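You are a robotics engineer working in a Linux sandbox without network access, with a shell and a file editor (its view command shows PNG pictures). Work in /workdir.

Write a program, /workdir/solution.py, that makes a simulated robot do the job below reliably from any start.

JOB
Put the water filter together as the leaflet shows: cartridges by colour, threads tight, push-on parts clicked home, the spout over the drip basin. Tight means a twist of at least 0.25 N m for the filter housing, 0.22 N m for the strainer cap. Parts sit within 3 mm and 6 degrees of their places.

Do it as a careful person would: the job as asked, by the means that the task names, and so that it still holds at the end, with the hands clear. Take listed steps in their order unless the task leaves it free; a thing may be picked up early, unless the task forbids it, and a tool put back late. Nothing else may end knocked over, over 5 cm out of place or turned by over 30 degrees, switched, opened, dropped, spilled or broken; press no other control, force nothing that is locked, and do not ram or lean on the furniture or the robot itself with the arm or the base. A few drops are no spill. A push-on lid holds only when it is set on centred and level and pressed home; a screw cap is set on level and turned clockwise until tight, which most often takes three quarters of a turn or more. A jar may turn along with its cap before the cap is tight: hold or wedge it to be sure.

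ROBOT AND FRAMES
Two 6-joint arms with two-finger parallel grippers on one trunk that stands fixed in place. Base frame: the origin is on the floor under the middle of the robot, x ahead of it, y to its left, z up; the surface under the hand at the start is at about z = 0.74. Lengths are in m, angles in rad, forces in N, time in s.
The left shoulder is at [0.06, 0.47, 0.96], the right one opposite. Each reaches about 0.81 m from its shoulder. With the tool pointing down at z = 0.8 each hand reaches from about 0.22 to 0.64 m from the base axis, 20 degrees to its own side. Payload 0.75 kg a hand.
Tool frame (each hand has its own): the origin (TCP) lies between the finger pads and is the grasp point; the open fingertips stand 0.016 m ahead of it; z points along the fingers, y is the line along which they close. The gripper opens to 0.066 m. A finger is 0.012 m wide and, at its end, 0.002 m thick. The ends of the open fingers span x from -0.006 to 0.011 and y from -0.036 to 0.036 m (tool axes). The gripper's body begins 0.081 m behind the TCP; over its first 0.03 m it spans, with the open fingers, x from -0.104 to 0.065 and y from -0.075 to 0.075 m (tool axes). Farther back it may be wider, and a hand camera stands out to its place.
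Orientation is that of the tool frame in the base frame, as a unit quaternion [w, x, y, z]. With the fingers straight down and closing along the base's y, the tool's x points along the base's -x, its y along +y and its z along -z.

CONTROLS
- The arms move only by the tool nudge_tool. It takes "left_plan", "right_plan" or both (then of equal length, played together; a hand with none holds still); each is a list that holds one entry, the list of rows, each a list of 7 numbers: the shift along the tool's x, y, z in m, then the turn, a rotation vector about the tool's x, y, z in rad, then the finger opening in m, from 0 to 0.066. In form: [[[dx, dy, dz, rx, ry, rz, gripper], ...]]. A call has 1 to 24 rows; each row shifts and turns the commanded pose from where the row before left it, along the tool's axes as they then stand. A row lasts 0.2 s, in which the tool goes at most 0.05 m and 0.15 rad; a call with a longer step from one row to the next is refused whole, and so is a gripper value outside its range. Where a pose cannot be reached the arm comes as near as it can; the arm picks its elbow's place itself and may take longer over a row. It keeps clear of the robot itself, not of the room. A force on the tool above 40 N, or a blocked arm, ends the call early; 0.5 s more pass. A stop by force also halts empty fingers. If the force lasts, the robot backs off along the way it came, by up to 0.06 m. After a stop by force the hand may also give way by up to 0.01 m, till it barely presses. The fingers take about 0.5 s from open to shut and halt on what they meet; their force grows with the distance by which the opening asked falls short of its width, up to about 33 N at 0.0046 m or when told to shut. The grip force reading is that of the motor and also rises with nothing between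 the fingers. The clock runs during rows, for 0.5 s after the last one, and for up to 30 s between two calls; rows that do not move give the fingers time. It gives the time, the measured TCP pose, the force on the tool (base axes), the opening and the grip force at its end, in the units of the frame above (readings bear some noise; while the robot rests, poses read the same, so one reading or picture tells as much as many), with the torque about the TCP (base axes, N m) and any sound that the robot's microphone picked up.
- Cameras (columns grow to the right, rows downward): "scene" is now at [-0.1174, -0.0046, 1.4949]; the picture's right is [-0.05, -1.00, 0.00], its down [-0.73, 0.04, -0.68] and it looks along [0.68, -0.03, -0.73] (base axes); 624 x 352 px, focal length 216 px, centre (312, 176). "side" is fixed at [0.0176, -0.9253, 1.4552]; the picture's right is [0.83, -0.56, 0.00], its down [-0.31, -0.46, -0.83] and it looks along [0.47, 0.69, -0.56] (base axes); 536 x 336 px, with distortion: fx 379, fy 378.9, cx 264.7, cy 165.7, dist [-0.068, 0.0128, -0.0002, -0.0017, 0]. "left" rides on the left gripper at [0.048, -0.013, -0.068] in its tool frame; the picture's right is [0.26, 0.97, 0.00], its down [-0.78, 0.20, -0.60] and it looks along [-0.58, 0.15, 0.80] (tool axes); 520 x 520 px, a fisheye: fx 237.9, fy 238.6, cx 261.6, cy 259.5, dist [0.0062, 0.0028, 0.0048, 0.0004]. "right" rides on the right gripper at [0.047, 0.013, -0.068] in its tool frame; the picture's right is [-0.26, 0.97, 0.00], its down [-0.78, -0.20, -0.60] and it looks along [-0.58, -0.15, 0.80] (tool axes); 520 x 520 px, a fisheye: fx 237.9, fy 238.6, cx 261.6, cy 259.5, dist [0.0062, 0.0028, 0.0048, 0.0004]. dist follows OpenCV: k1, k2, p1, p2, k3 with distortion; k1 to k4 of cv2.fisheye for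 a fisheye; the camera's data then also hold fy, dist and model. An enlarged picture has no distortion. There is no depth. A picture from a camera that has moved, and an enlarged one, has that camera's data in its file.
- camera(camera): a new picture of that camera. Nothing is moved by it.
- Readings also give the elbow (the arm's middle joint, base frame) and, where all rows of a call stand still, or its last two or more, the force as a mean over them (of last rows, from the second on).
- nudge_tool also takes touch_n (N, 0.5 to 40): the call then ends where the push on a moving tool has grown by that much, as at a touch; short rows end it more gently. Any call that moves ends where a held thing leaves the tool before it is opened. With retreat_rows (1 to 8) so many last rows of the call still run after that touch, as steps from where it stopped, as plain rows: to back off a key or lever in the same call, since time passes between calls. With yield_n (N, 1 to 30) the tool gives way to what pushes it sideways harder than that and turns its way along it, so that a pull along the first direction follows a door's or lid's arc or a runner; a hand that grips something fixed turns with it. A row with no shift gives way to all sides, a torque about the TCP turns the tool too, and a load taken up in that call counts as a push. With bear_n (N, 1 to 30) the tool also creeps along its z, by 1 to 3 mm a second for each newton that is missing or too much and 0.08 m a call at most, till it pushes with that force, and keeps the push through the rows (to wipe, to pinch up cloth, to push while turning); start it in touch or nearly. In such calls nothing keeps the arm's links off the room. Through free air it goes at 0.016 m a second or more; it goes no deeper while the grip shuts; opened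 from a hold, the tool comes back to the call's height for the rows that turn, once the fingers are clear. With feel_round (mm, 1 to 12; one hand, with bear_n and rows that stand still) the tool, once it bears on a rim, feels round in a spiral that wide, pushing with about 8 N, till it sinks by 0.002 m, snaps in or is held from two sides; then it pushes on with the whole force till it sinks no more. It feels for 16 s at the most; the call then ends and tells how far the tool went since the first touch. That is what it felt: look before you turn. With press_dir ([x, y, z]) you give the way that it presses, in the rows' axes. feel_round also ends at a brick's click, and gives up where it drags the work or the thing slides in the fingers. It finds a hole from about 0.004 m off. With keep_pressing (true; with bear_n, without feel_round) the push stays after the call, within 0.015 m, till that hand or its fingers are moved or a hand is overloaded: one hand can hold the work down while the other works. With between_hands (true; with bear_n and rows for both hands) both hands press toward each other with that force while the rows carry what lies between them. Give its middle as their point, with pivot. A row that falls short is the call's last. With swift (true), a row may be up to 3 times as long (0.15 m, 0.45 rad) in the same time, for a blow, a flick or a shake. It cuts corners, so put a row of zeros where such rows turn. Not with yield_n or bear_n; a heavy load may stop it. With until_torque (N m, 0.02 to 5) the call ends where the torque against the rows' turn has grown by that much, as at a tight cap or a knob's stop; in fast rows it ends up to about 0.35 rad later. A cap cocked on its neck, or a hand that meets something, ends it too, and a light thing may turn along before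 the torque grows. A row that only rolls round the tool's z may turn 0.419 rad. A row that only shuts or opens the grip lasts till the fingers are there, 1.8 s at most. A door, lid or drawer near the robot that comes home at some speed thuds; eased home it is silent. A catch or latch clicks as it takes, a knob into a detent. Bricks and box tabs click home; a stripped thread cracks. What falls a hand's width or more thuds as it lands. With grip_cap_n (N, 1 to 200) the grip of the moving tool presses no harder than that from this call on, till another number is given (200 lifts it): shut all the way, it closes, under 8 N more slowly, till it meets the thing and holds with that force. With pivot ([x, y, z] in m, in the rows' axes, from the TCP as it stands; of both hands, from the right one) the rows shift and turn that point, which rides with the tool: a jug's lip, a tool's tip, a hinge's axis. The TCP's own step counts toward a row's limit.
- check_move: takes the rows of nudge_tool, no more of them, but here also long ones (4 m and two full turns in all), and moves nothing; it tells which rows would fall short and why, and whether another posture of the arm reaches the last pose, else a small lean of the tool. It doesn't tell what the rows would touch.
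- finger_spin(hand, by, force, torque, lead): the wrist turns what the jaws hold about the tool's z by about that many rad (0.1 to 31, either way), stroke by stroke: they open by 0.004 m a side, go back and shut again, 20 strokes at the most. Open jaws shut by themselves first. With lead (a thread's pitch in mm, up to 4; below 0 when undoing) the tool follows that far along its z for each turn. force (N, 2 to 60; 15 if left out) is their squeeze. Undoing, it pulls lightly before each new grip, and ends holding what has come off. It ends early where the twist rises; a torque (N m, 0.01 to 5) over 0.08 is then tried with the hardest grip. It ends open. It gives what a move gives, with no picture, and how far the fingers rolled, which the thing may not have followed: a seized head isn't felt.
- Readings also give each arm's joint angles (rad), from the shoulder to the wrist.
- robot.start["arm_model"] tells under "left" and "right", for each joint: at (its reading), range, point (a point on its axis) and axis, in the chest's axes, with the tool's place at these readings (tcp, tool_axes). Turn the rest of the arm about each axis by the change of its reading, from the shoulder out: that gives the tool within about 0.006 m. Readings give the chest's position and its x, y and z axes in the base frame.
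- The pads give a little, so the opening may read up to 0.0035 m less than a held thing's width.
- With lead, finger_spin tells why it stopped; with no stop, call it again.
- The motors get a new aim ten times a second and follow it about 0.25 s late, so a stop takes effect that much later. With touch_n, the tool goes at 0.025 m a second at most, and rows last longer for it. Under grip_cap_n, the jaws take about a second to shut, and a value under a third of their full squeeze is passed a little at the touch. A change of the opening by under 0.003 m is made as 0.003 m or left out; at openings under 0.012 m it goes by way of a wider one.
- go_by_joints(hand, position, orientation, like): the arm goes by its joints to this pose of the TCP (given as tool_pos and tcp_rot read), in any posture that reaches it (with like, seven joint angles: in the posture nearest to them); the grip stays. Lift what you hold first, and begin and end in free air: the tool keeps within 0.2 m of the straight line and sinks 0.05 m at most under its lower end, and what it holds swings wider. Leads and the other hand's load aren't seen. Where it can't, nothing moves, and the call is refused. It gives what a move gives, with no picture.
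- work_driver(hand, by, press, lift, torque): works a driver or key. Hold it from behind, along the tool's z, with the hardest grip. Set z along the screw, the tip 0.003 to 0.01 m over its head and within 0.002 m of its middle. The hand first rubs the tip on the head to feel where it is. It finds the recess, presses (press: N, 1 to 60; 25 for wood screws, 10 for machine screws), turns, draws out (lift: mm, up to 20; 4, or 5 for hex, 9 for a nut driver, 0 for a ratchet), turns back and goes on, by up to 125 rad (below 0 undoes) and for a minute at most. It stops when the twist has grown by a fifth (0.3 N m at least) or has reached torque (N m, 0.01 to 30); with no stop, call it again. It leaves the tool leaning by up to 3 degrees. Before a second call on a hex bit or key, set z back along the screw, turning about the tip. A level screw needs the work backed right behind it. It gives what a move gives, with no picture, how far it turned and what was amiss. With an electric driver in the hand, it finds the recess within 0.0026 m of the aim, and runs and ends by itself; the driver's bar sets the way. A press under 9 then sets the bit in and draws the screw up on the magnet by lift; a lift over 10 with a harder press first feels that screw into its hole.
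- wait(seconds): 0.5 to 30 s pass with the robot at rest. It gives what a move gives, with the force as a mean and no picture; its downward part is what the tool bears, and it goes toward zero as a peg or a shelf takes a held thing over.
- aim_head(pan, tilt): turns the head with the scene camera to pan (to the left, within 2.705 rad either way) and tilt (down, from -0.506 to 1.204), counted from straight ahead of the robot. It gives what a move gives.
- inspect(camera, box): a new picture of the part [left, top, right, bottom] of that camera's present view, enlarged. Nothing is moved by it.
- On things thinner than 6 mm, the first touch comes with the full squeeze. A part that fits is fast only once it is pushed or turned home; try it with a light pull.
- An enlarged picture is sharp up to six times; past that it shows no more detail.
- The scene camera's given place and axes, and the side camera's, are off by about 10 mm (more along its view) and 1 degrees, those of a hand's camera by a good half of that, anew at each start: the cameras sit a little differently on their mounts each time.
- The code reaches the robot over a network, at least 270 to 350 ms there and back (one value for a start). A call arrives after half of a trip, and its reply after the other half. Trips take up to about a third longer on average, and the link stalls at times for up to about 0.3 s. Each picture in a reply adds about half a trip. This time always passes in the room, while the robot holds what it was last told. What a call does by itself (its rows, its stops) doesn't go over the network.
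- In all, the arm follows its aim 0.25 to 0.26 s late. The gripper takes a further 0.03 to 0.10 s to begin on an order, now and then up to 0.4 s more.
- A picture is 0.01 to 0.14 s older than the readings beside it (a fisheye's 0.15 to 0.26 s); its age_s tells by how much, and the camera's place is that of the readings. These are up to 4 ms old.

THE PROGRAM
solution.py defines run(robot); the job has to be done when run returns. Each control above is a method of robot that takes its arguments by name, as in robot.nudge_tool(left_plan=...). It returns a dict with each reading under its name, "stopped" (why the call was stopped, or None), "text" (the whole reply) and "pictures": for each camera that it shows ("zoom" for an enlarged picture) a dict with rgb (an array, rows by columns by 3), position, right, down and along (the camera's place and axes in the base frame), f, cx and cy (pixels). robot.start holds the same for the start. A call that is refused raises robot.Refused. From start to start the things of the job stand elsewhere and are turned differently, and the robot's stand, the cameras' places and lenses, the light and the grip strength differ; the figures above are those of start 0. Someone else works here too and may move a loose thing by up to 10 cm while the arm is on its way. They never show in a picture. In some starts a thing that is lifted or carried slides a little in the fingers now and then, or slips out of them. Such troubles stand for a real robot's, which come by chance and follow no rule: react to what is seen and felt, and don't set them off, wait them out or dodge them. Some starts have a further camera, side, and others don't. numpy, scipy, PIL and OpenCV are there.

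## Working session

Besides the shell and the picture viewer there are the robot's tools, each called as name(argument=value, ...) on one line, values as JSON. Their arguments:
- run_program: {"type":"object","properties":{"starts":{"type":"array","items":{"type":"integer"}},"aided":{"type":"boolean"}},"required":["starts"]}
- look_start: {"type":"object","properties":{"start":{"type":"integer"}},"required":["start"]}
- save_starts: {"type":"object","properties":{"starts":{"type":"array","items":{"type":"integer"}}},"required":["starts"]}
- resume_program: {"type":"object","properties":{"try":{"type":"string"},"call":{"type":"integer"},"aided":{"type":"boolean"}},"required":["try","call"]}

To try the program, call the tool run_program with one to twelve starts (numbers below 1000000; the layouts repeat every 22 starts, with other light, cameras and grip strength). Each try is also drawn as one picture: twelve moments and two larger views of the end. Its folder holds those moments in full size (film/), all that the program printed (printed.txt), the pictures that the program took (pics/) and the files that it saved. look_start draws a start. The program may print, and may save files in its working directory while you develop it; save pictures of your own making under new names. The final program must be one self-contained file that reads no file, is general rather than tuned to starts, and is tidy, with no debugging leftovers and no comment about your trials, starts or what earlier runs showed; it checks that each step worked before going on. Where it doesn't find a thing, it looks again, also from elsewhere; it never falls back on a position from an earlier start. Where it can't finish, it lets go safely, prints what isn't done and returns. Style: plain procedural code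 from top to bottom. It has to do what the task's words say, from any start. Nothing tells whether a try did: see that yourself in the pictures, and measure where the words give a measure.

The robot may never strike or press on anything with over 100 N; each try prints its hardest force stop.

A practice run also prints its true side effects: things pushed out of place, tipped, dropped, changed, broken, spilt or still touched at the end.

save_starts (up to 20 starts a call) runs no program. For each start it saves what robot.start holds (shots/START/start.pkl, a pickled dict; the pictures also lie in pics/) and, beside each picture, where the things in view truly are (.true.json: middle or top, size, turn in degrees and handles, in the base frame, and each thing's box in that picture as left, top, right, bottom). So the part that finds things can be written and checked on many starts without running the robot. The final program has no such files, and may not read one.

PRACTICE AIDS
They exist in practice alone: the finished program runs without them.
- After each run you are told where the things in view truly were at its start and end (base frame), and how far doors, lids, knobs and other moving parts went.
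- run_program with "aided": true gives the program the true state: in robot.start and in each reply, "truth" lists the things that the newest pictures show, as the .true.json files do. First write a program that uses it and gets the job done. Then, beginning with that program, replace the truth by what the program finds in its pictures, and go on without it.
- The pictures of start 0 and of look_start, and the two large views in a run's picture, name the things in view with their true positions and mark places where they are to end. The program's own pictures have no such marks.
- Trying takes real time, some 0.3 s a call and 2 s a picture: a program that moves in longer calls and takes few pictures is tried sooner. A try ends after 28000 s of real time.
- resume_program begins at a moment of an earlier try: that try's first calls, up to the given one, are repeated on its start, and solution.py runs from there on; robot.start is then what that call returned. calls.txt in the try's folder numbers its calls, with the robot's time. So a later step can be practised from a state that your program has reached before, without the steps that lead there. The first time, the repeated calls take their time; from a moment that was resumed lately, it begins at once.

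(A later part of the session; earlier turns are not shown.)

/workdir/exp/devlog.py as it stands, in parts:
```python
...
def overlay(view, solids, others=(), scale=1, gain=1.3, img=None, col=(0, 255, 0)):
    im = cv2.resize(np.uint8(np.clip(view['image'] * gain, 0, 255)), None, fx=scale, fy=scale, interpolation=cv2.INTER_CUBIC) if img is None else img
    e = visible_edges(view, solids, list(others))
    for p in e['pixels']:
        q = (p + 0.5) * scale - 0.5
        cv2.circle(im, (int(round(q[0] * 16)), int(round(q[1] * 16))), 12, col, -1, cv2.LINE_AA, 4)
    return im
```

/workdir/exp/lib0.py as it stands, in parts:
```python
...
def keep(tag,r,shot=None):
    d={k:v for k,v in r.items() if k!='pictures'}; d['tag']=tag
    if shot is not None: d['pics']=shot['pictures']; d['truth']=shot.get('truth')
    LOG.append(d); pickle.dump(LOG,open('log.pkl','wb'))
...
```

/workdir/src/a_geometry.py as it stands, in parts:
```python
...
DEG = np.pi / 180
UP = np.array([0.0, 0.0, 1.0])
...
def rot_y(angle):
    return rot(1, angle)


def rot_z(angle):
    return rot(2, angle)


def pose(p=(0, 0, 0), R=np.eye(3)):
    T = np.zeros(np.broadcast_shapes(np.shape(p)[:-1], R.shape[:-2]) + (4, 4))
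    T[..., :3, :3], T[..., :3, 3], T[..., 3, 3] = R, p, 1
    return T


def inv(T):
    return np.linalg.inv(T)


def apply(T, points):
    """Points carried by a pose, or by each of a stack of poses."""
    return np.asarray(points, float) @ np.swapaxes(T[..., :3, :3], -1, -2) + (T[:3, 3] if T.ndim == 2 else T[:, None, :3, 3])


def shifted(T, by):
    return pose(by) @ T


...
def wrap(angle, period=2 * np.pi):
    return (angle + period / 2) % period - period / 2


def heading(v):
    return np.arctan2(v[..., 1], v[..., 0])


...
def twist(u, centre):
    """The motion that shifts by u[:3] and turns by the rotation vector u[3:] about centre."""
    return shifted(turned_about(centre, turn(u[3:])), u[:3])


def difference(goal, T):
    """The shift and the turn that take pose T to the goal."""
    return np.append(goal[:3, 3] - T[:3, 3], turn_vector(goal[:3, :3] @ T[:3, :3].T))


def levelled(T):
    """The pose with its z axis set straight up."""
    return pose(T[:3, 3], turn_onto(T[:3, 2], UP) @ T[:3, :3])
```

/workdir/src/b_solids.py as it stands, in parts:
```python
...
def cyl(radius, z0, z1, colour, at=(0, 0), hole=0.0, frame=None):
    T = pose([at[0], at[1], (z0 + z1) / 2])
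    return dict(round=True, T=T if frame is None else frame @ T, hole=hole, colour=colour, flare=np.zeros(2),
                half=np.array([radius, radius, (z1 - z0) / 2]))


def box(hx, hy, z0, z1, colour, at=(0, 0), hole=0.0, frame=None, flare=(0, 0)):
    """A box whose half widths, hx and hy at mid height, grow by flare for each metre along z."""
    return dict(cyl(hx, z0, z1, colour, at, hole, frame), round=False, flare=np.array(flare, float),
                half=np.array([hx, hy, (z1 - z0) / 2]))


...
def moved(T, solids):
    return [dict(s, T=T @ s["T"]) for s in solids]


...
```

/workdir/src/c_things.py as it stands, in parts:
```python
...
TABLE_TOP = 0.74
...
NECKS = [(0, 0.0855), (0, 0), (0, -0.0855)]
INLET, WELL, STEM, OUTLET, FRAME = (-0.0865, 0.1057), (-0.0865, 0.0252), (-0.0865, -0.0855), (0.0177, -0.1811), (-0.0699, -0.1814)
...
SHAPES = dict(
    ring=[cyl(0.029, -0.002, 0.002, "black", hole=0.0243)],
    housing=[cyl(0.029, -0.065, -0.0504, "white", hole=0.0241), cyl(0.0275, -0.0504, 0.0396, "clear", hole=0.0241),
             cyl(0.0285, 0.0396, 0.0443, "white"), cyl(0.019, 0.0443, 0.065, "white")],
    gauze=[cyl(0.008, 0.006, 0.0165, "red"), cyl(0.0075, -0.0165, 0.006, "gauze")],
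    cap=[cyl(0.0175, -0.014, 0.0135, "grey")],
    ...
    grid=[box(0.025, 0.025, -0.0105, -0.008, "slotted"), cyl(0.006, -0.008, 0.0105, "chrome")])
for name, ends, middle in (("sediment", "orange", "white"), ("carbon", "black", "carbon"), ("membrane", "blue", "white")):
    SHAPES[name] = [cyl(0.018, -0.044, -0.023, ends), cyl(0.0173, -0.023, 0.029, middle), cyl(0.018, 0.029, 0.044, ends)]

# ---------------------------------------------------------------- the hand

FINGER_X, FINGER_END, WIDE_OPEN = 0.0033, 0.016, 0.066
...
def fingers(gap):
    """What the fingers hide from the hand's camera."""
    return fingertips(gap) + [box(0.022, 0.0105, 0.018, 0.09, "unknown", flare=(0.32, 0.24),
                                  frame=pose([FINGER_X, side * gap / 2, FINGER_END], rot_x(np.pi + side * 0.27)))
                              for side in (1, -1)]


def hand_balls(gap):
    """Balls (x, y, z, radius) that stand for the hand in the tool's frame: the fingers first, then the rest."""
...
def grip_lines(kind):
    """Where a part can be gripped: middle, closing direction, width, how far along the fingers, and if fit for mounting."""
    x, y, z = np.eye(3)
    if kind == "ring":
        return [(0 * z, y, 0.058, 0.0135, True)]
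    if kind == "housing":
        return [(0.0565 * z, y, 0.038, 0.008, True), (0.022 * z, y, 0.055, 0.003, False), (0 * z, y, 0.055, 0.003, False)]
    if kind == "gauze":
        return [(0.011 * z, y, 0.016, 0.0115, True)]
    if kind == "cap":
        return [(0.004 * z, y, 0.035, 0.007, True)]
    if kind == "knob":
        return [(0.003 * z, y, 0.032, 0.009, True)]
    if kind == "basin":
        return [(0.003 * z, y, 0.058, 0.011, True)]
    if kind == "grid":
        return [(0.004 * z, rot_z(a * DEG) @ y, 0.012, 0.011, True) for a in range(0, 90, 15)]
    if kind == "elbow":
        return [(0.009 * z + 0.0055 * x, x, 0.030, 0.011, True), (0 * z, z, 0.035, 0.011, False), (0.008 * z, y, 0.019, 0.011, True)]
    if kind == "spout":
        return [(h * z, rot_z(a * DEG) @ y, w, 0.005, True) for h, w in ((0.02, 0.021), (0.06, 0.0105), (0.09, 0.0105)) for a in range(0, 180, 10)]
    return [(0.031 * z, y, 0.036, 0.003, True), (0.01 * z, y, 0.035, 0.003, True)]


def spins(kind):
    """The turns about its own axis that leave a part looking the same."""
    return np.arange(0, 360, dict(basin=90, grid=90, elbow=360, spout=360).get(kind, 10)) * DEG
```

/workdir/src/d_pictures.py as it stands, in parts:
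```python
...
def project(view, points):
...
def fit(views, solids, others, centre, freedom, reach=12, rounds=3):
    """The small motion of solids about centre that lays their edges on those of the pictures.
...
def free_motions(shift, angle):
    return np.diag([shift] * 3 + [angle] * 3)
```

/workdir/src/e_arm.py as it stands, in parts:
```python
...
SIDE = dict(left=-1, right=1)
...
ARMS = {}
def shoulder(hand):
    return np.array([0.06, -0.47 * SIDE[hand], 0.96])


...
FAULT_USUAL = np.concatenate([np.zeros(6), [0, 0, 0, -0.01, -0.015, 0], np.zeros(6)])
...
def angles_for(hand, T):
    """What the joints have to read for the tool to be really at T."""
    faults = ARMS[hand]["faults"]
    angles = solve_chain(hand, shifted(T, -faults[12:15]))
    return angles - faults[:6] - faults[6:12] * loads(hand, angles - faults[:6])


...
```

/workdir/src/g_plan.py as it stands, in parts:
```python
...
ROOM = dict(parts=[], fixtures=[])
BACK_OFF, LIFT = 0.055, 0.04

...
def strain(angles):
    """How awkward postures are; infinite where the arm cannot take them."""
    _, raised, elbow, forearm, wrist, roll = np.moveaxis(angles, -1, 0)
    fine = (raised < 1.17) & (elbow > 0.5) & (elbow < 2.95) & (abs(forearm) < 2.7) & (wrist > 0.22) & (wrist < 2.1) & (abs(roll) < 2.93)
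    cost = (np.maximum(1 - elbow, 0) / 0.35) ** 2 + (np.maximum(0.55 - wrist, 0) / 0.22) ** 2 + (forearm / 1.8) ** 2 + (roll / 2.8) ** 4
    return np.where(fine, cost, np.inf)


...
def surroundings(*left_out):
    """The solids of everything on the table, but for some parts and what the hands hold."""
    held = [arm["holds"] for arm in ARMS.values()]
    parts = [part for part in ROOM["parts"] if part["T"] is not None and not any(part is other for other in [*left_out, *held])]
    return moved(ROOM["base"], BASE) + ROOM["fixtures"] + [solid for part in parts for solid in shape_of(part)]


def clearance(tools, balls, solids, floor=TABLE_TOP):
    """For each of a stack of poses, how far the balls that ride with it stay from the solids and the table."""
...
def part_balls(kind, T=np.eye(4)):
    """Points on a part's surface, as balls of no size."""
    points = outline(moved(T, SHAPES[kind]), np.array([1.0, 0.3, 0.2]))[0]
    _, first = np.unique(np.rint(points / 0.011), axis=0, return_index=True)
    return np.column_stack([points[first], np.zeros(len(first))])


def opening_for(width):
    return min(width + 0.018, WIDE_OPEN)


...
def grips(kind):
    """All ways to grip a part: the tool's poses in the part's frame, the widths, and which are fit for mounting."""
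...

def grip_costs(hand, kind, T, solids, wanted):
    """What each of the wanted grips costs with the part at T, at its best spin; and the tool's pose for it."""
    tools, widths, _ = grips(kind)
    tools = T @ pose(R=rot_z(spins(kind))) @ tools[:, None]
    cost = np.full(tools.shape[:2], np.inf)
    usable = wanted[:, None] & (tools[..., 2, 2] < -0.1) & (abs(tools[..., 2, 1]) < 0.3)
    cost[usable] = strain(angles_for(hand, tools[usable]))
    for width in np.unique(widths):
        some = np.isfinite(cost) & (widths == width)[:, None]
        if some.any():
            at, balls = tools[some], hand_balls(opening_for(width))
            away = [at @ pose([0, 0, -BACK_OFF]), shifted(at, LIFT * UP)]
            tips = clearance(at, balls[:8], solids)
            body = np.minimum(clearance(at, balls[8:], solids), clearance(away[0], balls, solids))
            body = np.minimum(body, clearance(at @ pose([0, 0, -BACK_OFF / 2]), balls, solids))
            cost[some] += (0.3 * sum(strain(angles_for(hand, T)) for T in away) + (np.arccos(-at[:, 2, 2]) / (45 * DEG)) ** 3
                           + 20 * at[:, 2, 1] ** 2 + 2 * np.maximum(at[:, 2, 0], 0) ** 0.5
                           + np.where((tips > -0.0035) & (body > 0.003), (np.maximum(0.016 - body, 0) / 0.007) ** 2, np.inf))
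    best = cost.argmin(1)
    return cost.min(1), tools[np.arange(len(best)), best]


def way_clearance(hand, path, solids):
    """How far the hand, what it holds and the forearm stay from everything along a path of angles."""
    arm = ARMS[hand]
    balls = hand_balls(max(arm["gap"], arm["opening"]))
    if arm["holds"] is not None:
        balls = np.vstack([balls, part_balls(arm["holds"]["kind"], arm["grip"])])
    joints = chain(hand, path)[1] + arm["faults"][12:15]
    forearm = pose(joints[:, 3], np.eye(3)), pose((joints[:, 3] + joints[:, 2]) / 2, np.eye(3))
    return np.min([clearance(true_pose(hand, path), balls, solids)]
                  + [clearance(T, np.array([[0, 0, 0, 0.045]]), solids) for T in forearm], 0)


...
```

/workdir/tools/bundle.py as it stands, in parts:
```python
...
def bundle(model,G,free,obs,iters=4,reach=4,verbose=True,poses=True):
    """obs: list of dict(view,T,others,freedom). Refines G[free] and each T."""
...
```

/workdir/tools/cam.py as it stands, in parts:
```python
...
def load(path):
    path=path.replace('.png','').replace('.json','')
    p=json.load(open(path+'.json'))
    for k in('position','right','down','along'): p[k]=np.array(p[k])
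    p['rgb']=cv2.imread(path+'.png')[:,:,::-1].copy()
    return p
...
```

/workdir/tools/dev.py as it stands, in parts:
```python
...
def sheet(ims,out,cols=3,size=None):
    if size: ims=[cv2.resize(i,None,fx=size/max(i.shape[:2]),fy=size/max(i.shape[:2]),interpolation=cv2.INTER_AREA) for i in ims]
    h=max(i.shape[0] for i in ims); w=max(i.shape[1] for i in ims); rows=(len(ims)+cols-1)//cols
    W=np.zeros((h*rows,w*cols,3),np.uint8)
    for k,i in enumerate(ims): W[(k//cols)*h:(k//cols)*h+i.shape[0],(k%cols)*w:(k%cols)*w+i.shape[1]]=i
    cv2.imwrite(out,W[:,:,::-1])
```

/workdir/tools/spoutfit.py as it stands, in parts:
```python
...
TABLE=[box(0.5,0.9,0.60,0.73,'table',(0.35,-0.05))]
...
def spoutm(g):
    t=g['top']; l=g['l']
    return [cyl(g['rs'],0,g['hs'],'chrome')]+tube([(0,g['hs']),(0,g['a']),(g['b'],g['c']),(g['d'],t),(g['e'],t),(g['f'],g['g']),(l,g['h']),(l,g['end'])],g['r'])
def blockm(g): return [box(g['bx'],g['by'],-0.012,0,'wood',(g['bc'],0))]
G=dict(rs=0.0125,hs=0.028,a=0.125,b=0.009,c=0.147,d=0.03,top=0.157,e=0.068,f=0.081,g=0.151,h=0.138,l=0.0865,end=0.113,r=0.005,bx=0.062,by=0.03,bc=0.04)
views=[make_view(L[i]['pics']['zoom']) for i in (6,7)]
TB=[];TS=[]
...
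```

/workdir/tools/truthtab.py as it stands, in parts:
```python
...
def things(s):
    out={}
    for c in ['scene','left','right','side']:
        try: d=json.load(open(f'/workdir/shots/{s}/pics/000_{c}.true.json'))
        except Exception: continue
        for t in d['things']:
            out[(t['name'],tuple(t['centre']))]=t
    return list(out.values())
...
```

View /workdir/view/a.png

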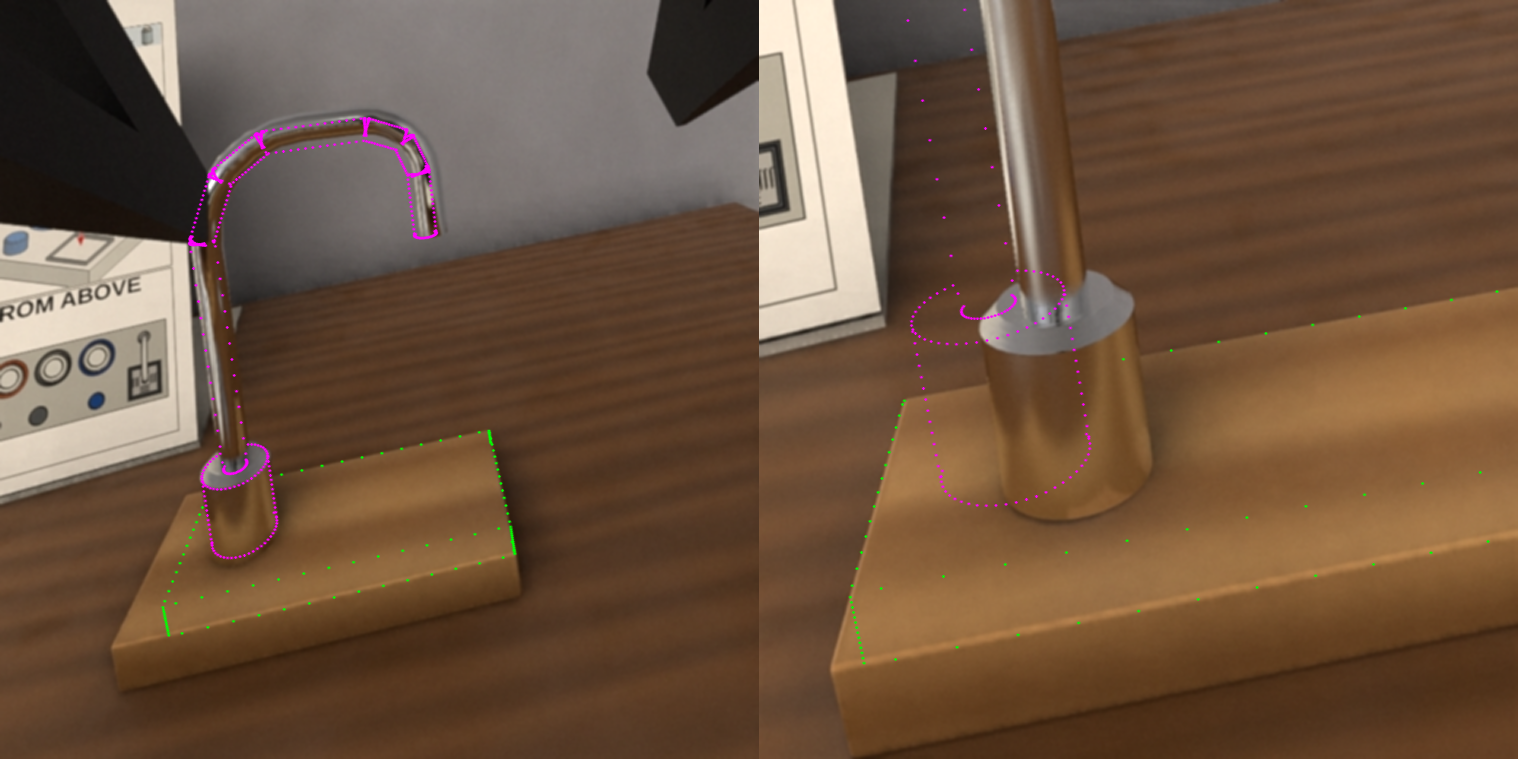

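```bash
cd /workdir && cat >> tools/spoutfit.py <<'E'
v=views[0]
px=lambda P:(759-np.array(P,float)+0.5)*520/760-0.5
corn=px([(187,496),(490,431),(516,553),(113,647),(120,692),(521,595),(243,546),(235,468)])
def res(u):
    x0,x1,by,h=u[6:]
    P=np.array([(x0,by,0),(x1,by,0),(x1,-by,0),(x0,-by,0),(x0,-by,-h),(x1,-by,-h),(0,0,0),(0,0,0.028)])
    T=twist(u[:6],TB[0][:3,3])@TB[0]
    return np.append((project(v,apply(T,P))-corn).ravel(),u[:6]/[.004,.004,.004,.05,.05,.05])
s=least_squares(res,[0,0,0,0,0,0,-0.03,0.11,0.04,0.012]); print(s.x,s.fun)
x0,x1,by,h=s.x[6:]; G.update(bx=(x1-x0)/2,bc=(x1+x0)/2,by=by); T=twist(s.x[:6],TB[0][:3,3])@TB[0]
obs=[dict(view=v,T=T,others=TABLE,freedom=free_motions(0.003,0.01))]
bundle(lambda g:blockm(g)+spoutm(g)[:1],G,['bx','by','bc','hs'],obs,iters=5,reach=6)
T=obs[0]['T']; others=TABLE+moved(T,blockm(G))
G.update(a=0.128,b=0.009,c=0.149,d=0.03,top=0.157,e=0.068,f=0.081,g=0.151,h=0.138,l=0.0865,end=0.113,r=0.005)
M,sh,n,_=fit([v],moved(T,spoutm(G)),others,T[:3,3],np.diag([.001,.001,.001,.05,.05,.05]),reach=24,rounds=4)
o2=[dict(view=v,T=M@T,others=others,freedom=np.diag([.001,.001,.0002,.02,.02,.02]))]
bundle(spoutm,G,['b','c','d','e','f','g','h','end'],o2,iters=6,reach=6)
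print(difference(o2[0]['T'],T),T,G)
ims=[overlay(v,moved(T,blockm(G))+moved(o2[0]['T'],spoutm(G)),TABLE,scale=2.4)[::-1,::-1]]
sheet(ims,'view/a.png',1)
E
python3 tools/spoutfit.py | tail -22
```

```text
rms 0.6678889960724228 max step mm 0.18948821948795538
rms 0.5724767595976219 max step mm 0.1538032814836664
{'a': 0.12176, 'b': 0.01048, 'c': 0.14557, 'd': 0.02815, 'e': 0.06783, 'f': 0.08208, 'g': 0.15068, 'h': 0.1372, 'end': 0.111, 'r': 0.00444}
[-0.0013  0.0001  0.0001  0.039  -0.      0.0245]
[-0.0073  0.0022  0.0006 -0.0051  0.0194 -0.0075 -0.0339  0.1033  0.0365  0.0153] [-0.833  -0.3797  1.3347 -1.0681 -0.0553  0.1317  0.4308 -0.057   0.1336  0.1155 -1.0901  0.0222 -1.0098  3.4943  1.1913 -2.491  -1.8322  0.5563  0.1499 -0.1018  0.3887 -0.1502]
rms 1.25140505070475 max step mm 1.2271150844501904
rms 0.7117615533180376 max step mm 0.542531049805001
rms 0.4916094871959518 max step mm 0.3611213038501153
rms 0.38680359922994706 max step mm 0.20757420502327062
rms 0.3240766872788086 max step mm 0.13660184990020716
{'bx': 0.06865, 'by': 0.03617, 'bc': 0.03285, 'hs': 0.03008}
rms 1.221157681056604 max step mm 0.5159077830931769
rms 0.8202477081633278 max step mm 0.38604709567017303
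rms 0.6580008331645429 max step mm 0.24067147510275702
rms 0.5643222970229869 max step mm 0.27215944863076397
rms 0.49427876814300337 max step mm 0.242970107920204
rms 0.443546431505412 max step mm 0.20812692830981128
{'b': 0.00997, 'c': 0.14835, 'd': 0.03086, 'e': 0.06851, 'f': 0.0806, 'g': 0.15039, 'h': 0.13661, 'end': 0.11283}
[-0.0016  0.0006 -0.0001  0.0436  0.0395  0.0725] [[-0.0721  0.9971  0.0253  0.668 ]
 [-0.9951 -0.0702 -0.0697 -0.3468]
 [-0.0677 -0.0302  0.9972  0.7577]
 [ 0.      0.      0.      1.    ]] {'rs': 0.0125, 'hs': np.float64(0.03007915572066806), 'a': 0.128, 'b': np.float64(0.00997029681395702), 'c': np.float64(0.14834616070792464), 'd': np.float64(0.03085764005925424), 'top': 0.157, 'e': np.float64(0.06851285423951914), 'f': np.float64(0.08060106517963518), 'g': np.float64(0.15038707856584754), 'h': np.float64(0.1366133807755866), 'l': 0.0865, 'end': np.float64(0.11283212766848269), 'r': 0.005, 'bx': np.float64(0.06865438660317758), 'by': np.float64(0.03616646374666455), 'bc': np.float64(0.032847483749912594)}
```

```bash
cd /workdir && python3 - <<'E'
import re
p='src/c_things.py'; s=open(p).read()
s=s.replace('''for name, ends, middle in (("sediment"''','''NECK_LINE = np.array([(0, 0, 0.03), (0, 0, 0.128), (0.0097, 0, 0.1484), (0.0305, 0, 0.157), (0.0683, 0, 0.157),
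                      (0.0808, 0, 0.1505), (0.0868, 0, 0.137), (0.0868, 0, 0.113)])
SHAPES["spout"] = [cyl(0.0125, 0, 0.03, "chrome", hole=0.006)] + [
    cyl(0.005, 0, np.linalg.norm(b - a), "chrome", frame=pose(a, rot_y(heading((b - a)[[2, 0]])))) for a, b in zip(NECK_LINE, NECK_LINE[1:])]
for name, ends, middle in (("sediment"''')
s=s.replace('''# ---------------------------------------------------------------- the hand
''','''# The stands that the rings and the spout come on, in frames on the table under the middle ring and under the spout.
RING_PITCH, RING_HEIGHT, BLOCK_HEIGHT = 0.078, 0.019, 0.016
BOARD = [box(0.0416, 0.117, 0, 0.005, "wood")] + [box(0.036, 0.006, 0.005, 0.017, "wood", (0, k * RING_PITCH)) for k in (-1, 0, 1)]
BLOCK = [box(0.0687, 0.0362, 0, BLOCK_HEIGHT, "wood", (0.033, 0))]

# The leaflet's order: each part with its place on the base, its height there, its turn and the way it has to sink to get there.
ORDER = ([("ring", neck, 0.002, 0, 0.033) for neck in NECKS]
         + [(kind, neck, 0.0575, 0, 0.02) for kind, neck in zip(("sediment", "carbon", "membrane"), NECKS)]
         + [("housing", NECKS[k], 0.069, 0, 0.098) for k in (1, 0, 2)]
         + [("gauze", WELL, 0.0185, 0, 0.02), ("cap", WELL, 0.024, 0, 0.025), ("knob", STEM, 0.012, 0, 0.012),
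            ("elbow", INLET, 0.018, 90, 0.0153), ("basin", FRAME, 0.01, 0, 0.0035), ("grid", FRAME, 0.0215, 0, 0.009),
            ("spout", OUTLET, 0, 180, 0.0187)])

# ---------------------------------------------------------------- the hand
''')
s=s.replace('''for h, w in ((0.02, 0.021), (0.06, 0.0105), (0.09, 0.0105))''','''for h, w in ((0.018, 0.025), (0.05, 0.01), (0.085, 0.01))''')
open(p,'w').write(s)

p='src/g_plan.py'; s=open(p).read()
a=s.index('def grip_costs'); b=s.index('def way_clearance')
s=s[:a]+'''def tool_costs(hand, tools, width, solids, rise):
    """What it costs to have the tool at each of these poses, to lift it by rise and to back it off with open fingers."""
    cost = np.full(len(tools), np.inf)
    some = (tools[:, 2, 2] < -0.1) & (abs(tools[:, 2, 1]) < 0.3)
    cost[some] = sum(share * strain(angles_for(hand, T)) for share, T in
                     ((1, tools[some]), (0.3, tools[some] @ pose([0, 0, -BACK_OFF])), (0.5, shifted(tools[some], rise * UP))))
    some = np.isfinite(cost)
    if some.any():
        at, balls = tools[some], hand_balls(opening_for(width))
        tips = clearance(at, balls[:8], solids)
        body = np.min([clearance(at, balls[8:], solids), clearance(shifted(at, rise / 2 * UP), balls, solids)]
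                      + [clearance(at @ pose([0, 0, -back]), balls, solids) for back in (BACK_OFF / 2, BACK_OFF)], 0)
        cost[some] += ((np.arccos(-at[:, 2, 2]) / (45 * DEG)) ** 3 + 20 * at[:, 2, 1] ** 2 + 2 * np.maximum(at[:, 2, 0], 0) ** 0.5
                       + np.where((tips > -0.0035) & (body > 0.002), (np.maximum(0.016 - body, 0) / 0.008) ** 2, np.inf))
    return cost


def grip_costs(hand, kind, T, solids, wanted, rise=LIFT):
    """What each of the wanted grips costs with the part at T, at its best spin; and the tool's pose for it."""
    tools, widths, _ = grips(kind)
    tools = T @ pose(R=rot_z(spins(kind))) @ tools[:, None]
    cost = np.full(tools.shape[:2], np.inf)
    for width in np.unique(widths[wanted]):
        some = wanted & (widths == width)
        cost[some] = tool_costs(hand, tools[some].reshape(-1, 4, 4), width, solids, rise).reshape(some.sum(), -1)
    return cost.min(1), tools[np.arange(len(cost)), cost.argmin(1)]


def seat_of(part):
    return ROOM["base"] @ part["seat"]


def resting_places(part, solids):
    """Free places where a part can be stood upright between two grips."""
    kind = part["kind"]
    if kind == "spout":
        return [ROOM["block"] @ pose(BLOCK_HEIGHT * UP, rot_z(yaw * DEG)) for yaw in range(-90, 1, 15)]
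    low = part_balls(kind)[:, 2].min()
    spots = pose(np.array([(x, y, TABLE_TOP - low) for x in np.arange(0.24, 0.6, 0.04) for y in np.arange(-0.4, 0.41, 0.04)]))
    free = clearance(spots, part_balls(kind), solids, -1)
    worth = np.minimum(free, 0.06) - 0.1 * np.hypot(spots[:, 0, 3] - 0.36, spots[:, 1, 3])
    chosen = []
    for k in np.argsort(-worth):
        if free[k] > 0.022 and len(chosen) < 8 and all(np.linalg.norm(spots[k, :3, 3] - T[:3, 3]) > 0.07 for T in chosen):
            chosen.append(spots[k])
    return [T @ pose(R=rot_z(yaw * DEG)) for T in chosen for yaw in range(0, dict(elbow=360, basin=90, grid=90).get(kind, 1), 30)]


def plan_grip(part):
    """The next move of a part: the hand, the tool's pose, the grip's width and where to set it down (None: on its seat)."""
    kind, solids = part["kind"], surroundings(part)
    _, widths, for_mounting = grips(kind)
    here, tools = [np.array(column) for column in zip(*[grip_costs(hand, kind, part["T"], solids, widths > 0) for hand in SIDE])]
    onward = np.array([grip_costs(hand, kind, seat_of(part), solids, for_mounting, part["sink"] + 0.012)[0] for hand in SIDE])
    via, places = np.full(onward.shape, -1), []
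    if (here + onward).min() > REGRIP_COST + 1:
        places = resting_places(part, solids)
        there = np.array([[grip_costs(hand, kind, T, solids, widths > 0)[0] for hand in SIDE] for T in places])
        for _ in range(2 if places else 0):
            through = there + (there + onward).min((1, 2), keepdims=True) + REGRIP_COST
            via = np.where(through.min(0) < onward, through.argmin(0), via)
            onward = np.minimum(onward, through.min(0))
    best = np.unravel_index(np.argmin(here + onward), here.shape)
    if np.isinf(here[best] + onward[best]):
        return None
    return list(SIDE)[best[0]], tools[best], widths[best[1]], places[via[best]] if via[best] >= 0 else None


'''+s[b:]
s=s.replace('BACK_OFF, LIFT = 0.055, 0.04','BACK_OFF, LIFT, REGRIP_COST = 0.055, 0.04, 6')
open(p,'w').write(s)
E
cat > tools/truthparts.py <<'E'
NAMES={'seal ring':'ring','sediment cartridge':'sediment','carbon cartridge':'carbon','membrane cartridge':'membrane','gauze strainer':'gauze','drip basin':'basin','drip grid':'grid','filter housing':'housing','strainer cap':'cap','inlet elbow':'elbow','tap knob':'knob','swan-neck spout':'spout'}
def truth_parts(things,shift=np.zeros(3)):
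    out=[]
    for t in things:
        if t['name'] not in NAMES: continue
        k=NAMES[t['name']]; y=t['yaw']*DEG; R=rot_z(y)@rot_y(t['tilt']*DEG); p=np.array(t['centre'],float)
        if k=='elbow' and t['tilt']>45: R=rot_z(y-np.pi/2)@rot_y(t['tilt']*DEG)@rot_z(-np.pi/2)
        if k=='elbow': p=p-R@[0.0048,0,0]
        if k=='spout': R=rot_z(y-np.pi/2)@rot_y(t['tilt']*DEG); p=p-R@[0.0395,0,0.081]
        out.append(dict(kind=k,T=pose(p+shift,R),done=False))
    return out
def truth_room(things,shift=np.zeros(3)):
    parts=ROOM['parts']=truth_parts(things,shift)
    rings=sorted([p['T'][:3,3] for p in parts if p['kind']=='ring'],key=lambda p:p[1])
    ROOM['board']=pose([*rings[1][:2],TABLE_TOP],rot_z(heading(rings[2]-rings[0])-np.pi/2))
    T=[p['T'] for p in parts if p['kind']=='spout'][0]
    ROOM['block']=pose([*T[:2,3],TABLE_TOP],levelled(T)[:3,:3])
    ROOM['fixtures']=moved(ROOM['board'],BOARD)+moved(ROOM['block'],BLOCK)
def assign(part,job):
    kind,place,height,yaw,sink=job
    part.update(seat=pose([*place,height],rot_z(yaw*DEG)),sink=sink)
E
cat > tools/plantest.py <<'E'
exec(open('/workdir/tools/dev.py').read()); exec(open('/workdir/tools/truthparts.py').read())
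sys.path.insert(0,'tools'); from truthtab import things
import time
for h in SIDE: ARMS[h]=dict(faults=FAULT_USUAL,holds=None)
bases={}
for s in range(44,55):
    try: K=pickle.load(open(f'runs/010_start{s}/keep.pkl','rb'))
    except Exception: continue
    bases[s%22]=shifted(K['base'],-(K['left']['faults'][12:15]+K['right']['faults'][12:15])/2*[1,1,0])
for s in map(int,sys.argv[1:]):
    truth_room(things(s)); ROOM['base']=bases[s]; print('--- layout',s,ROOM['base'][:3,3],len(ROOM['parts']))
    for job in ORDER:
        c=[p for p in ROOM['parts'] if p['kind']==job[0] and not p['done']]
        if not c: print('missing',job[0]); continue
        part=c[0]; assign(part,job); line=job[0].ljust(9); t0=time.time()
        for k in range(4):
            plan=plan_grip(part)
            if plan is None: line+=' NO PLAN'; break
            hand,T,w,place=plan
            grip=inv(T)@part['T']; goal=seat_of(part) if place is None else place
            ts=goal@pose(R=rot_z(spins(job[0])))@inv(grip); cs=tool_costs(hand,ts,w,surroundings(part),part['sink']+0.012 if place is None else LIFT); T2=ts[cs.argmin()]
            d=lambda T:'%3.0f/%4.0f'%(np.arccos(-T[2,2])/DEG,wrap(heading(T[:3,2])-heading(T[:3,3]-shoulder(hand)))/DEG)+('' if T[2,0]<0.01 else '^')
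            line+=' | %s w%2.0f %s (%.1f) > %s (%.1f)'%(hand[0],w*1e3,d(T),tool_costs(hand,T[None],w,surroundings(part),LIFT)[0],d(T2),cs.min())+('' if place is None else ' @%.2f,%.2f'%tuple(place[:2,3]))
            part['T']=goal
            if place is None: break
        part['T']=seat_of(part); part['done']=True
        print(line,' %.1fs'%(time.time()-t0))
E
python3 tools/plantest.py 0 1 2
```

```text
--- layout 0 [ 0.555  -0.0238  0.768 ] 16
ring      | r w58   0/ -34 (0.0) >   0/ -65 (0.6) @0.24,-0.08 | l w58  23/   2 (1.5) >  22/  -1 (1.6)  2.3s
ring      | r w58  23/ -62 (0.9) >  22/  -3 (2.9)  0.3s
ring      | r w58  15/ -58 (0.8) >  15/   3 (1.1)  0.3s
sediment  | l w35  23/ -39 (0.4) >  22/  -1 (0.4)  0.5s
carbon    | l w36  38/  69 (1.3) >  37/ -16 (2.3)  0.5s
membrane  | l w35   0/  35 (0.0) >   0/  69 (0.0) @0.24,-0.00 | r w35  15/   1 (0.0) >  15/   3 (0.2)  4.6s
housing   NO PLAN  4.9s
housing   NO PLAN  4.9s
housing   | r w38  30/ -24 (0.4) >  60/  64^ (5.1)  0.2s
gauze     | l w16  23/  -1 (0.1) >  22/  -2 (0.2)  0.4s
cap       | l w35  15/  58 (0.3) >  15/   8 (0.4)  0.4s
knob      NO PLAN  1.9s
elbow     | l w30  29/  94^ (4.8) >  68/ 107 (7.3) @0.36,0.16 | l w30  15/ -74 (0.3) >  15/  42 (0.1)  5.2s
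basin     | r w58   0/ -17 (0.0) >   0/ 139 (0.2)  0.1s
grid      | r w12   0/  12 (0.0) >   0/ 139 (0.4)  0.2s
spout     | r w10  39/  12 (1.8) >  37/ -67 (2.4) @0.67,-0.36 | r w10  53/  63 (2.5) >  52/  32 (3.0)  1.3s
--- layout 1 [ 0.5624 -0.0164  0.768 ] 16
ring      | r w58   0/ -22 (0.0) >   0/ -58 (0.6) @0.28,-0.12 | l w58  23/  -0 (1.5) >  22/ -11 (1.6)  1.9s
ring      | r w58  30/ -51 (1.3) >  30/  -1 (2.4)  0.3s
ring      | r w58  15/  40 (0.2) >  15/   5 (1.3)  0.3s
sediment  | l w35  23/  -4 (0.1) >  22/  -1 (0.4)  0.4s
carbon    | l w36  38/  66 (1.4) >  37/ -15 (2.3)  0.5s
membrane  | l w35   8/   3 (0.0) >   8/   2 (0.0) @0.24,-0.08 | r w36  23/  35 (0.3) >  22/   4 (0.1)  4.0s
housing   | l w38  31/ -44^ (3.9) >  60/  25 (3.2)  4.7s
housing   | l w38  45/  45^ (3.4) >  45/  19 (1.2)  0.1s
housing   | l w38  45/ 149^ (2.7) >  45/  23 (1.3) @0.36,-0.12 | r w38  30/ -29 (0.5) >  30/   5 (0.3)  5.3s
gauze     | l w16  23/ -16 (0.2) >  22/  -1 (0.2)  0.3s
cap       | l w35  23/ -22 (0.2) >  22/   9 (0.1)  0.4s
knob      | r w32  15/  -3 (0.0) >  15/   9 (0.0)  0.4s
elbow     NO PLAN  5.1s
basin     | r w58   8/ -10 (0.0) >   7/ -31 (0.3)  0.1s
grid      | r w12   0/ -47 (0.0) >   0/ 127 (0.4)  0.2s
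spout     | r w25  55/  36^ (5.4) >  52/ -40^ (5.1) @0.72,-0.35 | r w10  53/  50 (2.7) >  52/  33 (2.8)  0.7s
--- layout 2 [ 0.5605 -0.0584  0.768 ] 16
ring      | r w58  38/ -49 (2.3) >  37/   6 (3.4)  0.3s
ring      | r w58  23/  43 (0.7) >  22/   2 (1.7)  0.3s
ring      | r w58   8/   3 (0.0) >   8/  -2 (1.2)  0.3s
sediment  | l w35  30/ -38 (0.7) >  30/   3 (0.5)  0.5s
carbon    | l w36  52/  75 (2.5) >  52/  28 (4.0)  0.4s
membrane  | l w36  30/  -0 (0.3) >  30/  -0 (0.3) @0.28,-0.12 | r w36  15/  12 (0.0) >  15/  -2 (0.0)  4.3s
housing   | l w38  30/   4 (0.3) >  60/ -23^ (5.6)  0.1s
housing   | l w38  30/-166^ (1.7) >  60/  43 (3.3)  0.1s
housing   NO PLAN  5.2s
gauze     | l w16  23/  35 (0.3) >  22/   2 (0.6)  0.3s
cap       | r w35  15/   1 (0.0) >  15/  -5 (0.0)  0.4s
knob      | r w32  15/ -82 (0.7) >  15/  13 (0.0)  0.4s
elbow     NO PLAN  5.0s
basin     | r w58   8/  66 (0.1) >   8/ -27 (0.3)  0.1s
grid      | r w12   0/  26 (0.0) >   0/ 162 (0.4)  0.2s
spout     | r w10  54/  21 (3.7) >  52/ -57 (2.7) @0.70,-0.36 | r w10  53/  64 (4.8) >  52/  37 (2.9)  1.3s
```

```bash
cd /workdir && python3 - <<'E'
p='src/g_plan.py'; s=open(p).read()
s=s.replace("(tools[:, 2, 2] < -0.1) & (abs(tools[:, 2, 1]) < 0.3)","(tools[:, 2, 2] < -0.1) & (abs(tools[:, 2, 1]) < 0.87)")
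s=s.replace("20 * at[:, 2, 1] ** 2","6 * at[:, 2, 1] ** 2")
a=s.index('def resting_places'); b=s.index('def plan_grip')
s=s[:a]+'''def upright(T):
    return T[2, 2] > 0.9


def resting_places(part, solids):
    """Free places where a part can be set down between two grips, upright or lying as it does now."""
    kind = part["kind"]
    if kind == "spout":
        return [ROOM["block"] @ pose(BLOCK_HEIGHT * UP, rot_z(yaw * DEG)) for yaw in range(-90, 1, 15)]
    ways = [rot_z(yaw * DEG) for yaw in range(0, 360 // len(spins(kind)), 30)]
    wanted = [8 if len(ways) == 1 else 3] * len(ways)
    if not upright(part["T"]):
        ways += [rot_z(yaw * DEG) @ part["T"][:3, :3] for yaw in range(0, 360, 45)]
        wanted += [1] * 8
    places = []
    for R, count in zip(ways, wanted):
        low = part_balls(kind, pose(R=R))[:, 2].min()
        spots = pose(np.array([(x, y, TABLE_TOP - low) for x in np.arange(0.24, 0.6, 0.03) for y in np.arange(-0.42, 0.43, 0.03)]), R)
        free = clearance(spots, part_balls(kind), solids, -1)
        worth = np.minimum(free, 0.06) - 0.1 * np.hypot(spots[:, 0, 3] - 0.36, spots[:, 1, 3])
        chosen = []
        for k in np.argsort(-worth):
            if free[k] > 0.02 and len(chosen) < count and all(np.linalg.norm(spots[k, :3, 3] - T[:3, 3]) > 0.07 for T in chosen):
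                chosen.append(spots[k])
        places += chosen
    return places


'''+s[b:]
s=s.replace("there = np.array([[grip_costs(hand, kind, T, solids, widths > 0)[0] for hand in SIDE] for T in places])",
"useful = np.isfinite(here).any(0) | np.isfinite(onward).any(0) | for_mounting\n        there = np.array([[grip_costs(hand, kind, T, solids, useful)[0] for hand in SIDE] for T in places])")
open(p,'w').write(s)
E
python3 tools/plantest.py 0 1 2 3 4 6 7 8 9 | grep -E "layout|housing|elbow|NO|missing|spout"
```

```text
--- layout 0 [ 0.555  -0.0238  0.768 ] 16
housing   | l w55  25/   1 (0.6) >  23/  26 (0.2) @0.27,-0.09 | r w38  38/  84^ (2.5) >  52/  27 (2.1)  4.0s
housing   NO PLAN  2.9s
housing   | r w38  46/ -34^ (4.0) >  45/  23 (1.3)  0.4s
knob      NO PLAN  2.0s
elbow     | l w30  29/  94^ (4.8) >  68/  91 (7.4) @0.30,0.06 | l w30  15/ -90 (0.4) >  15/  42 (0.1)  3.1s
spout     | r w10  39/  12 (1.8) >  37/ -67 (2.4) @0.67,-0.36 | r w10  53/  63 (2.5) >  52/  32 (3.0)  1.3s
--- layout 1 [ 0.5624 -0.0164  0.768 ] 16
housing   | l w38  31/ -44^ (3.5) >  60/  25 (3.2)  0.4s
housing   | l w38  45/  45^ (3.4) >  45/  19 (1.2)  0.2s
housing   | l w38   0/ 105 (0.0) >   0/ 113 (0.0) @0.33,0.15 | r w38  45/  41^ (3.4) >  45/  25 (1.3)  6.7s
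elbow     NO PLAN  2.7s
spout     | r w25  55/  36^ (5.4) >  52/ -40^ (5.1) @0.72,-0.35 | r w10  53/  50 (2.7) >  52/  33 (2.8)  0.7s
--- layout 2 [ 0.5605 -0.0584  0.768 ] 16
housing   | l w38  30/   4 (0.3) >  60/ -23^ (5.6)  0.2s
housing   | l w38  30/-166^ (1.7) >  60/  43 (3.3)  0.3s
housing   | l w55  36/  -6 (2.2) >  31/  28 (0.9) @0.30,-0.03 | r w38  38/  73^ (2.6) >  52/  58 (2.3)  3.7s
elbow     NO PLAN  2.6s
spout     | r w10  54/  21 (3.7) >  52/ -57 (2.7) @0.70,-0.36 | r w10  53/  64 (4.8) >  52/  37 (2.9)  1.3s
--- layout 3 [0.5564 0.0374 0.768 ] 16
housing   | l w38  45/ 125^ (2.8) >  45/ -18 (1.2)  0.4s
housing   | l w38  45/ 108^ (2.9) >  45/ -24 (1.4)  0.3s
housing   | l w38  30/  95^ (1.9) >  60/  27 (3.5)  0.4s
elbow     | l w30  44/  40 (2.7) >  52/  91^ (3.9) @0.30,0.06 | l w30  15/ -90 (0.4) >  15/  39 (0.1)  3.0s
spout     | r w25  55/  55^ (5.2) >  52/ -37^ (4.7) @0.68,-0.29 | r w10  53/  53 (2.4) >  53/  29 (2.8)  0.8s
--- layout 4 [0.5619 0.0307 0.768 ] 16
housing   | l w38  36/ -81 (3.0) >  60/  41^ (5.2)  4.9s
housing   | l w55  30/ -22 (2.2) >  25/ -73 (1.0) @0.30,-0.06 | l w38  46/  80^ (3.6) >  45/  25 (1.3)  4.1s
housing   | l w38  31/  57^ (2.6) >  60/  26 (3.7)  0.4s
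elbow     | l w30  16/ -13 (0.3) >  16/ -27 (0.2) @0.36,-0.00 | r w30  36/  38^ (3.3) >  60/  91 (3.7) @0.30,-0.06 | l w30  15/  35 (0.1) >  15/  38 (0.1)  5.6s
spout     NO PLAN  0.2s
--- layout 6 [0.5619 0.0327 0.768 ] 16
housing   | l w38  45/ 120^ (3.0) >  45/  12 (1.2)  0.3s
housing   | l w38  37/ -19^ (4.7) >  68/ -65 (4.6)  2.7s
housing   | l w38  30/  68^ (2.1) >  60/  27 (3.8)  0.3s
elbow     | l w30  14/  -2 (0.2) >  14/  41 (0.1) @0.36,-0.00 | r w30  44/ -76^ (3.8) >  52/  55 (2.8) @0.30,0.06 | l w30  15/  -1 (0.0) >  15/  39 (0.1)  6.0s
spout     | r w10  69/  19 (7.3) >  67/ -57 (5.1) @0.68,-0.24 | r w10  53/  53 (2.7) >  53/  29 (2.7)  0.7s
--- layout 7 [0.5687 0.0295 0.768 ] 16
housing   | l w38  46/  25^ (5.7) >  45/  11 (1.1)  0.3s
housing   | l w38  45/ -18 (5.9) >  68/ -56^ (6.3)  2.9s
housing   | l w38  30/ -66^ (2.2) >  60/  26 (4.1)  0.3s
elbow     | l w35  16/ -36 (0.7) >  16/ 103 (1.7) @0.36,-0.00 | r w30  44/ -82^ (3.8) >  52/  63 (2.8) @0.36,-0.00 | l w30  15/  -3 (0.0) >  15/  38 (0.1)  5.8s
spout     | r w10  78/  32 (9.8) >  75/ -44 (6.9) @0.69,-0.28 | r w10  45/  56 (3.1) >  45/  39 (1.7)  0.7s
--- layout 8 [0.5629 0.0443 0.768 ] 16
housing   | l w38  48/ -50^ (4.4) >  45/ -19 (1.2)  0.2s
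housing   | l w38  45/ -59^ (3.3) >  45/ -25 (1.4)  0.2s
housing   | l w38  36/ 101^ (3.3) >  60/  27 (3.5)  0.2s
elbow     | l w30  36/  35^ (4.7) >  60/  91 (3.7) @0.30,0.06 | l w30  15/ -90 (0.4) >  15/  39 (0.1)  3.0s
spout     | r w10  39/  14 (1.5) >  37/ -65 (2.2) @0.67,-0.32 | r w10  53/  65 (2.8) >  52/  29 (2.7)  0.8s
--- layout 9 [0.5681 0.0344 0.768 ] 16
housing   | l w38  31/ -26^ (3.2) >  82/  51 (8.0)  4.3s
housing   | l w38  39/ -93^ (2.6) >  53/ -46 (2.3)  0.2s
housing   | l w38  23/-175^ (1.5) >  67/  26 (4.8)  0.3s
elbow     | l w30  44/ -34^ (5.4) >  52/  90 (2.8) @0.30,0.06 | l w30  15/ -90 (0.4) >  15/  38 (0.1)  3.1s
spout     | r w25  55/  38^ (5.4) >  52/ -53^ (4.9) @0.69,-0.32 | r w10  38/  47 (1.0) >  37/  39 (0.9)  0.7s
```

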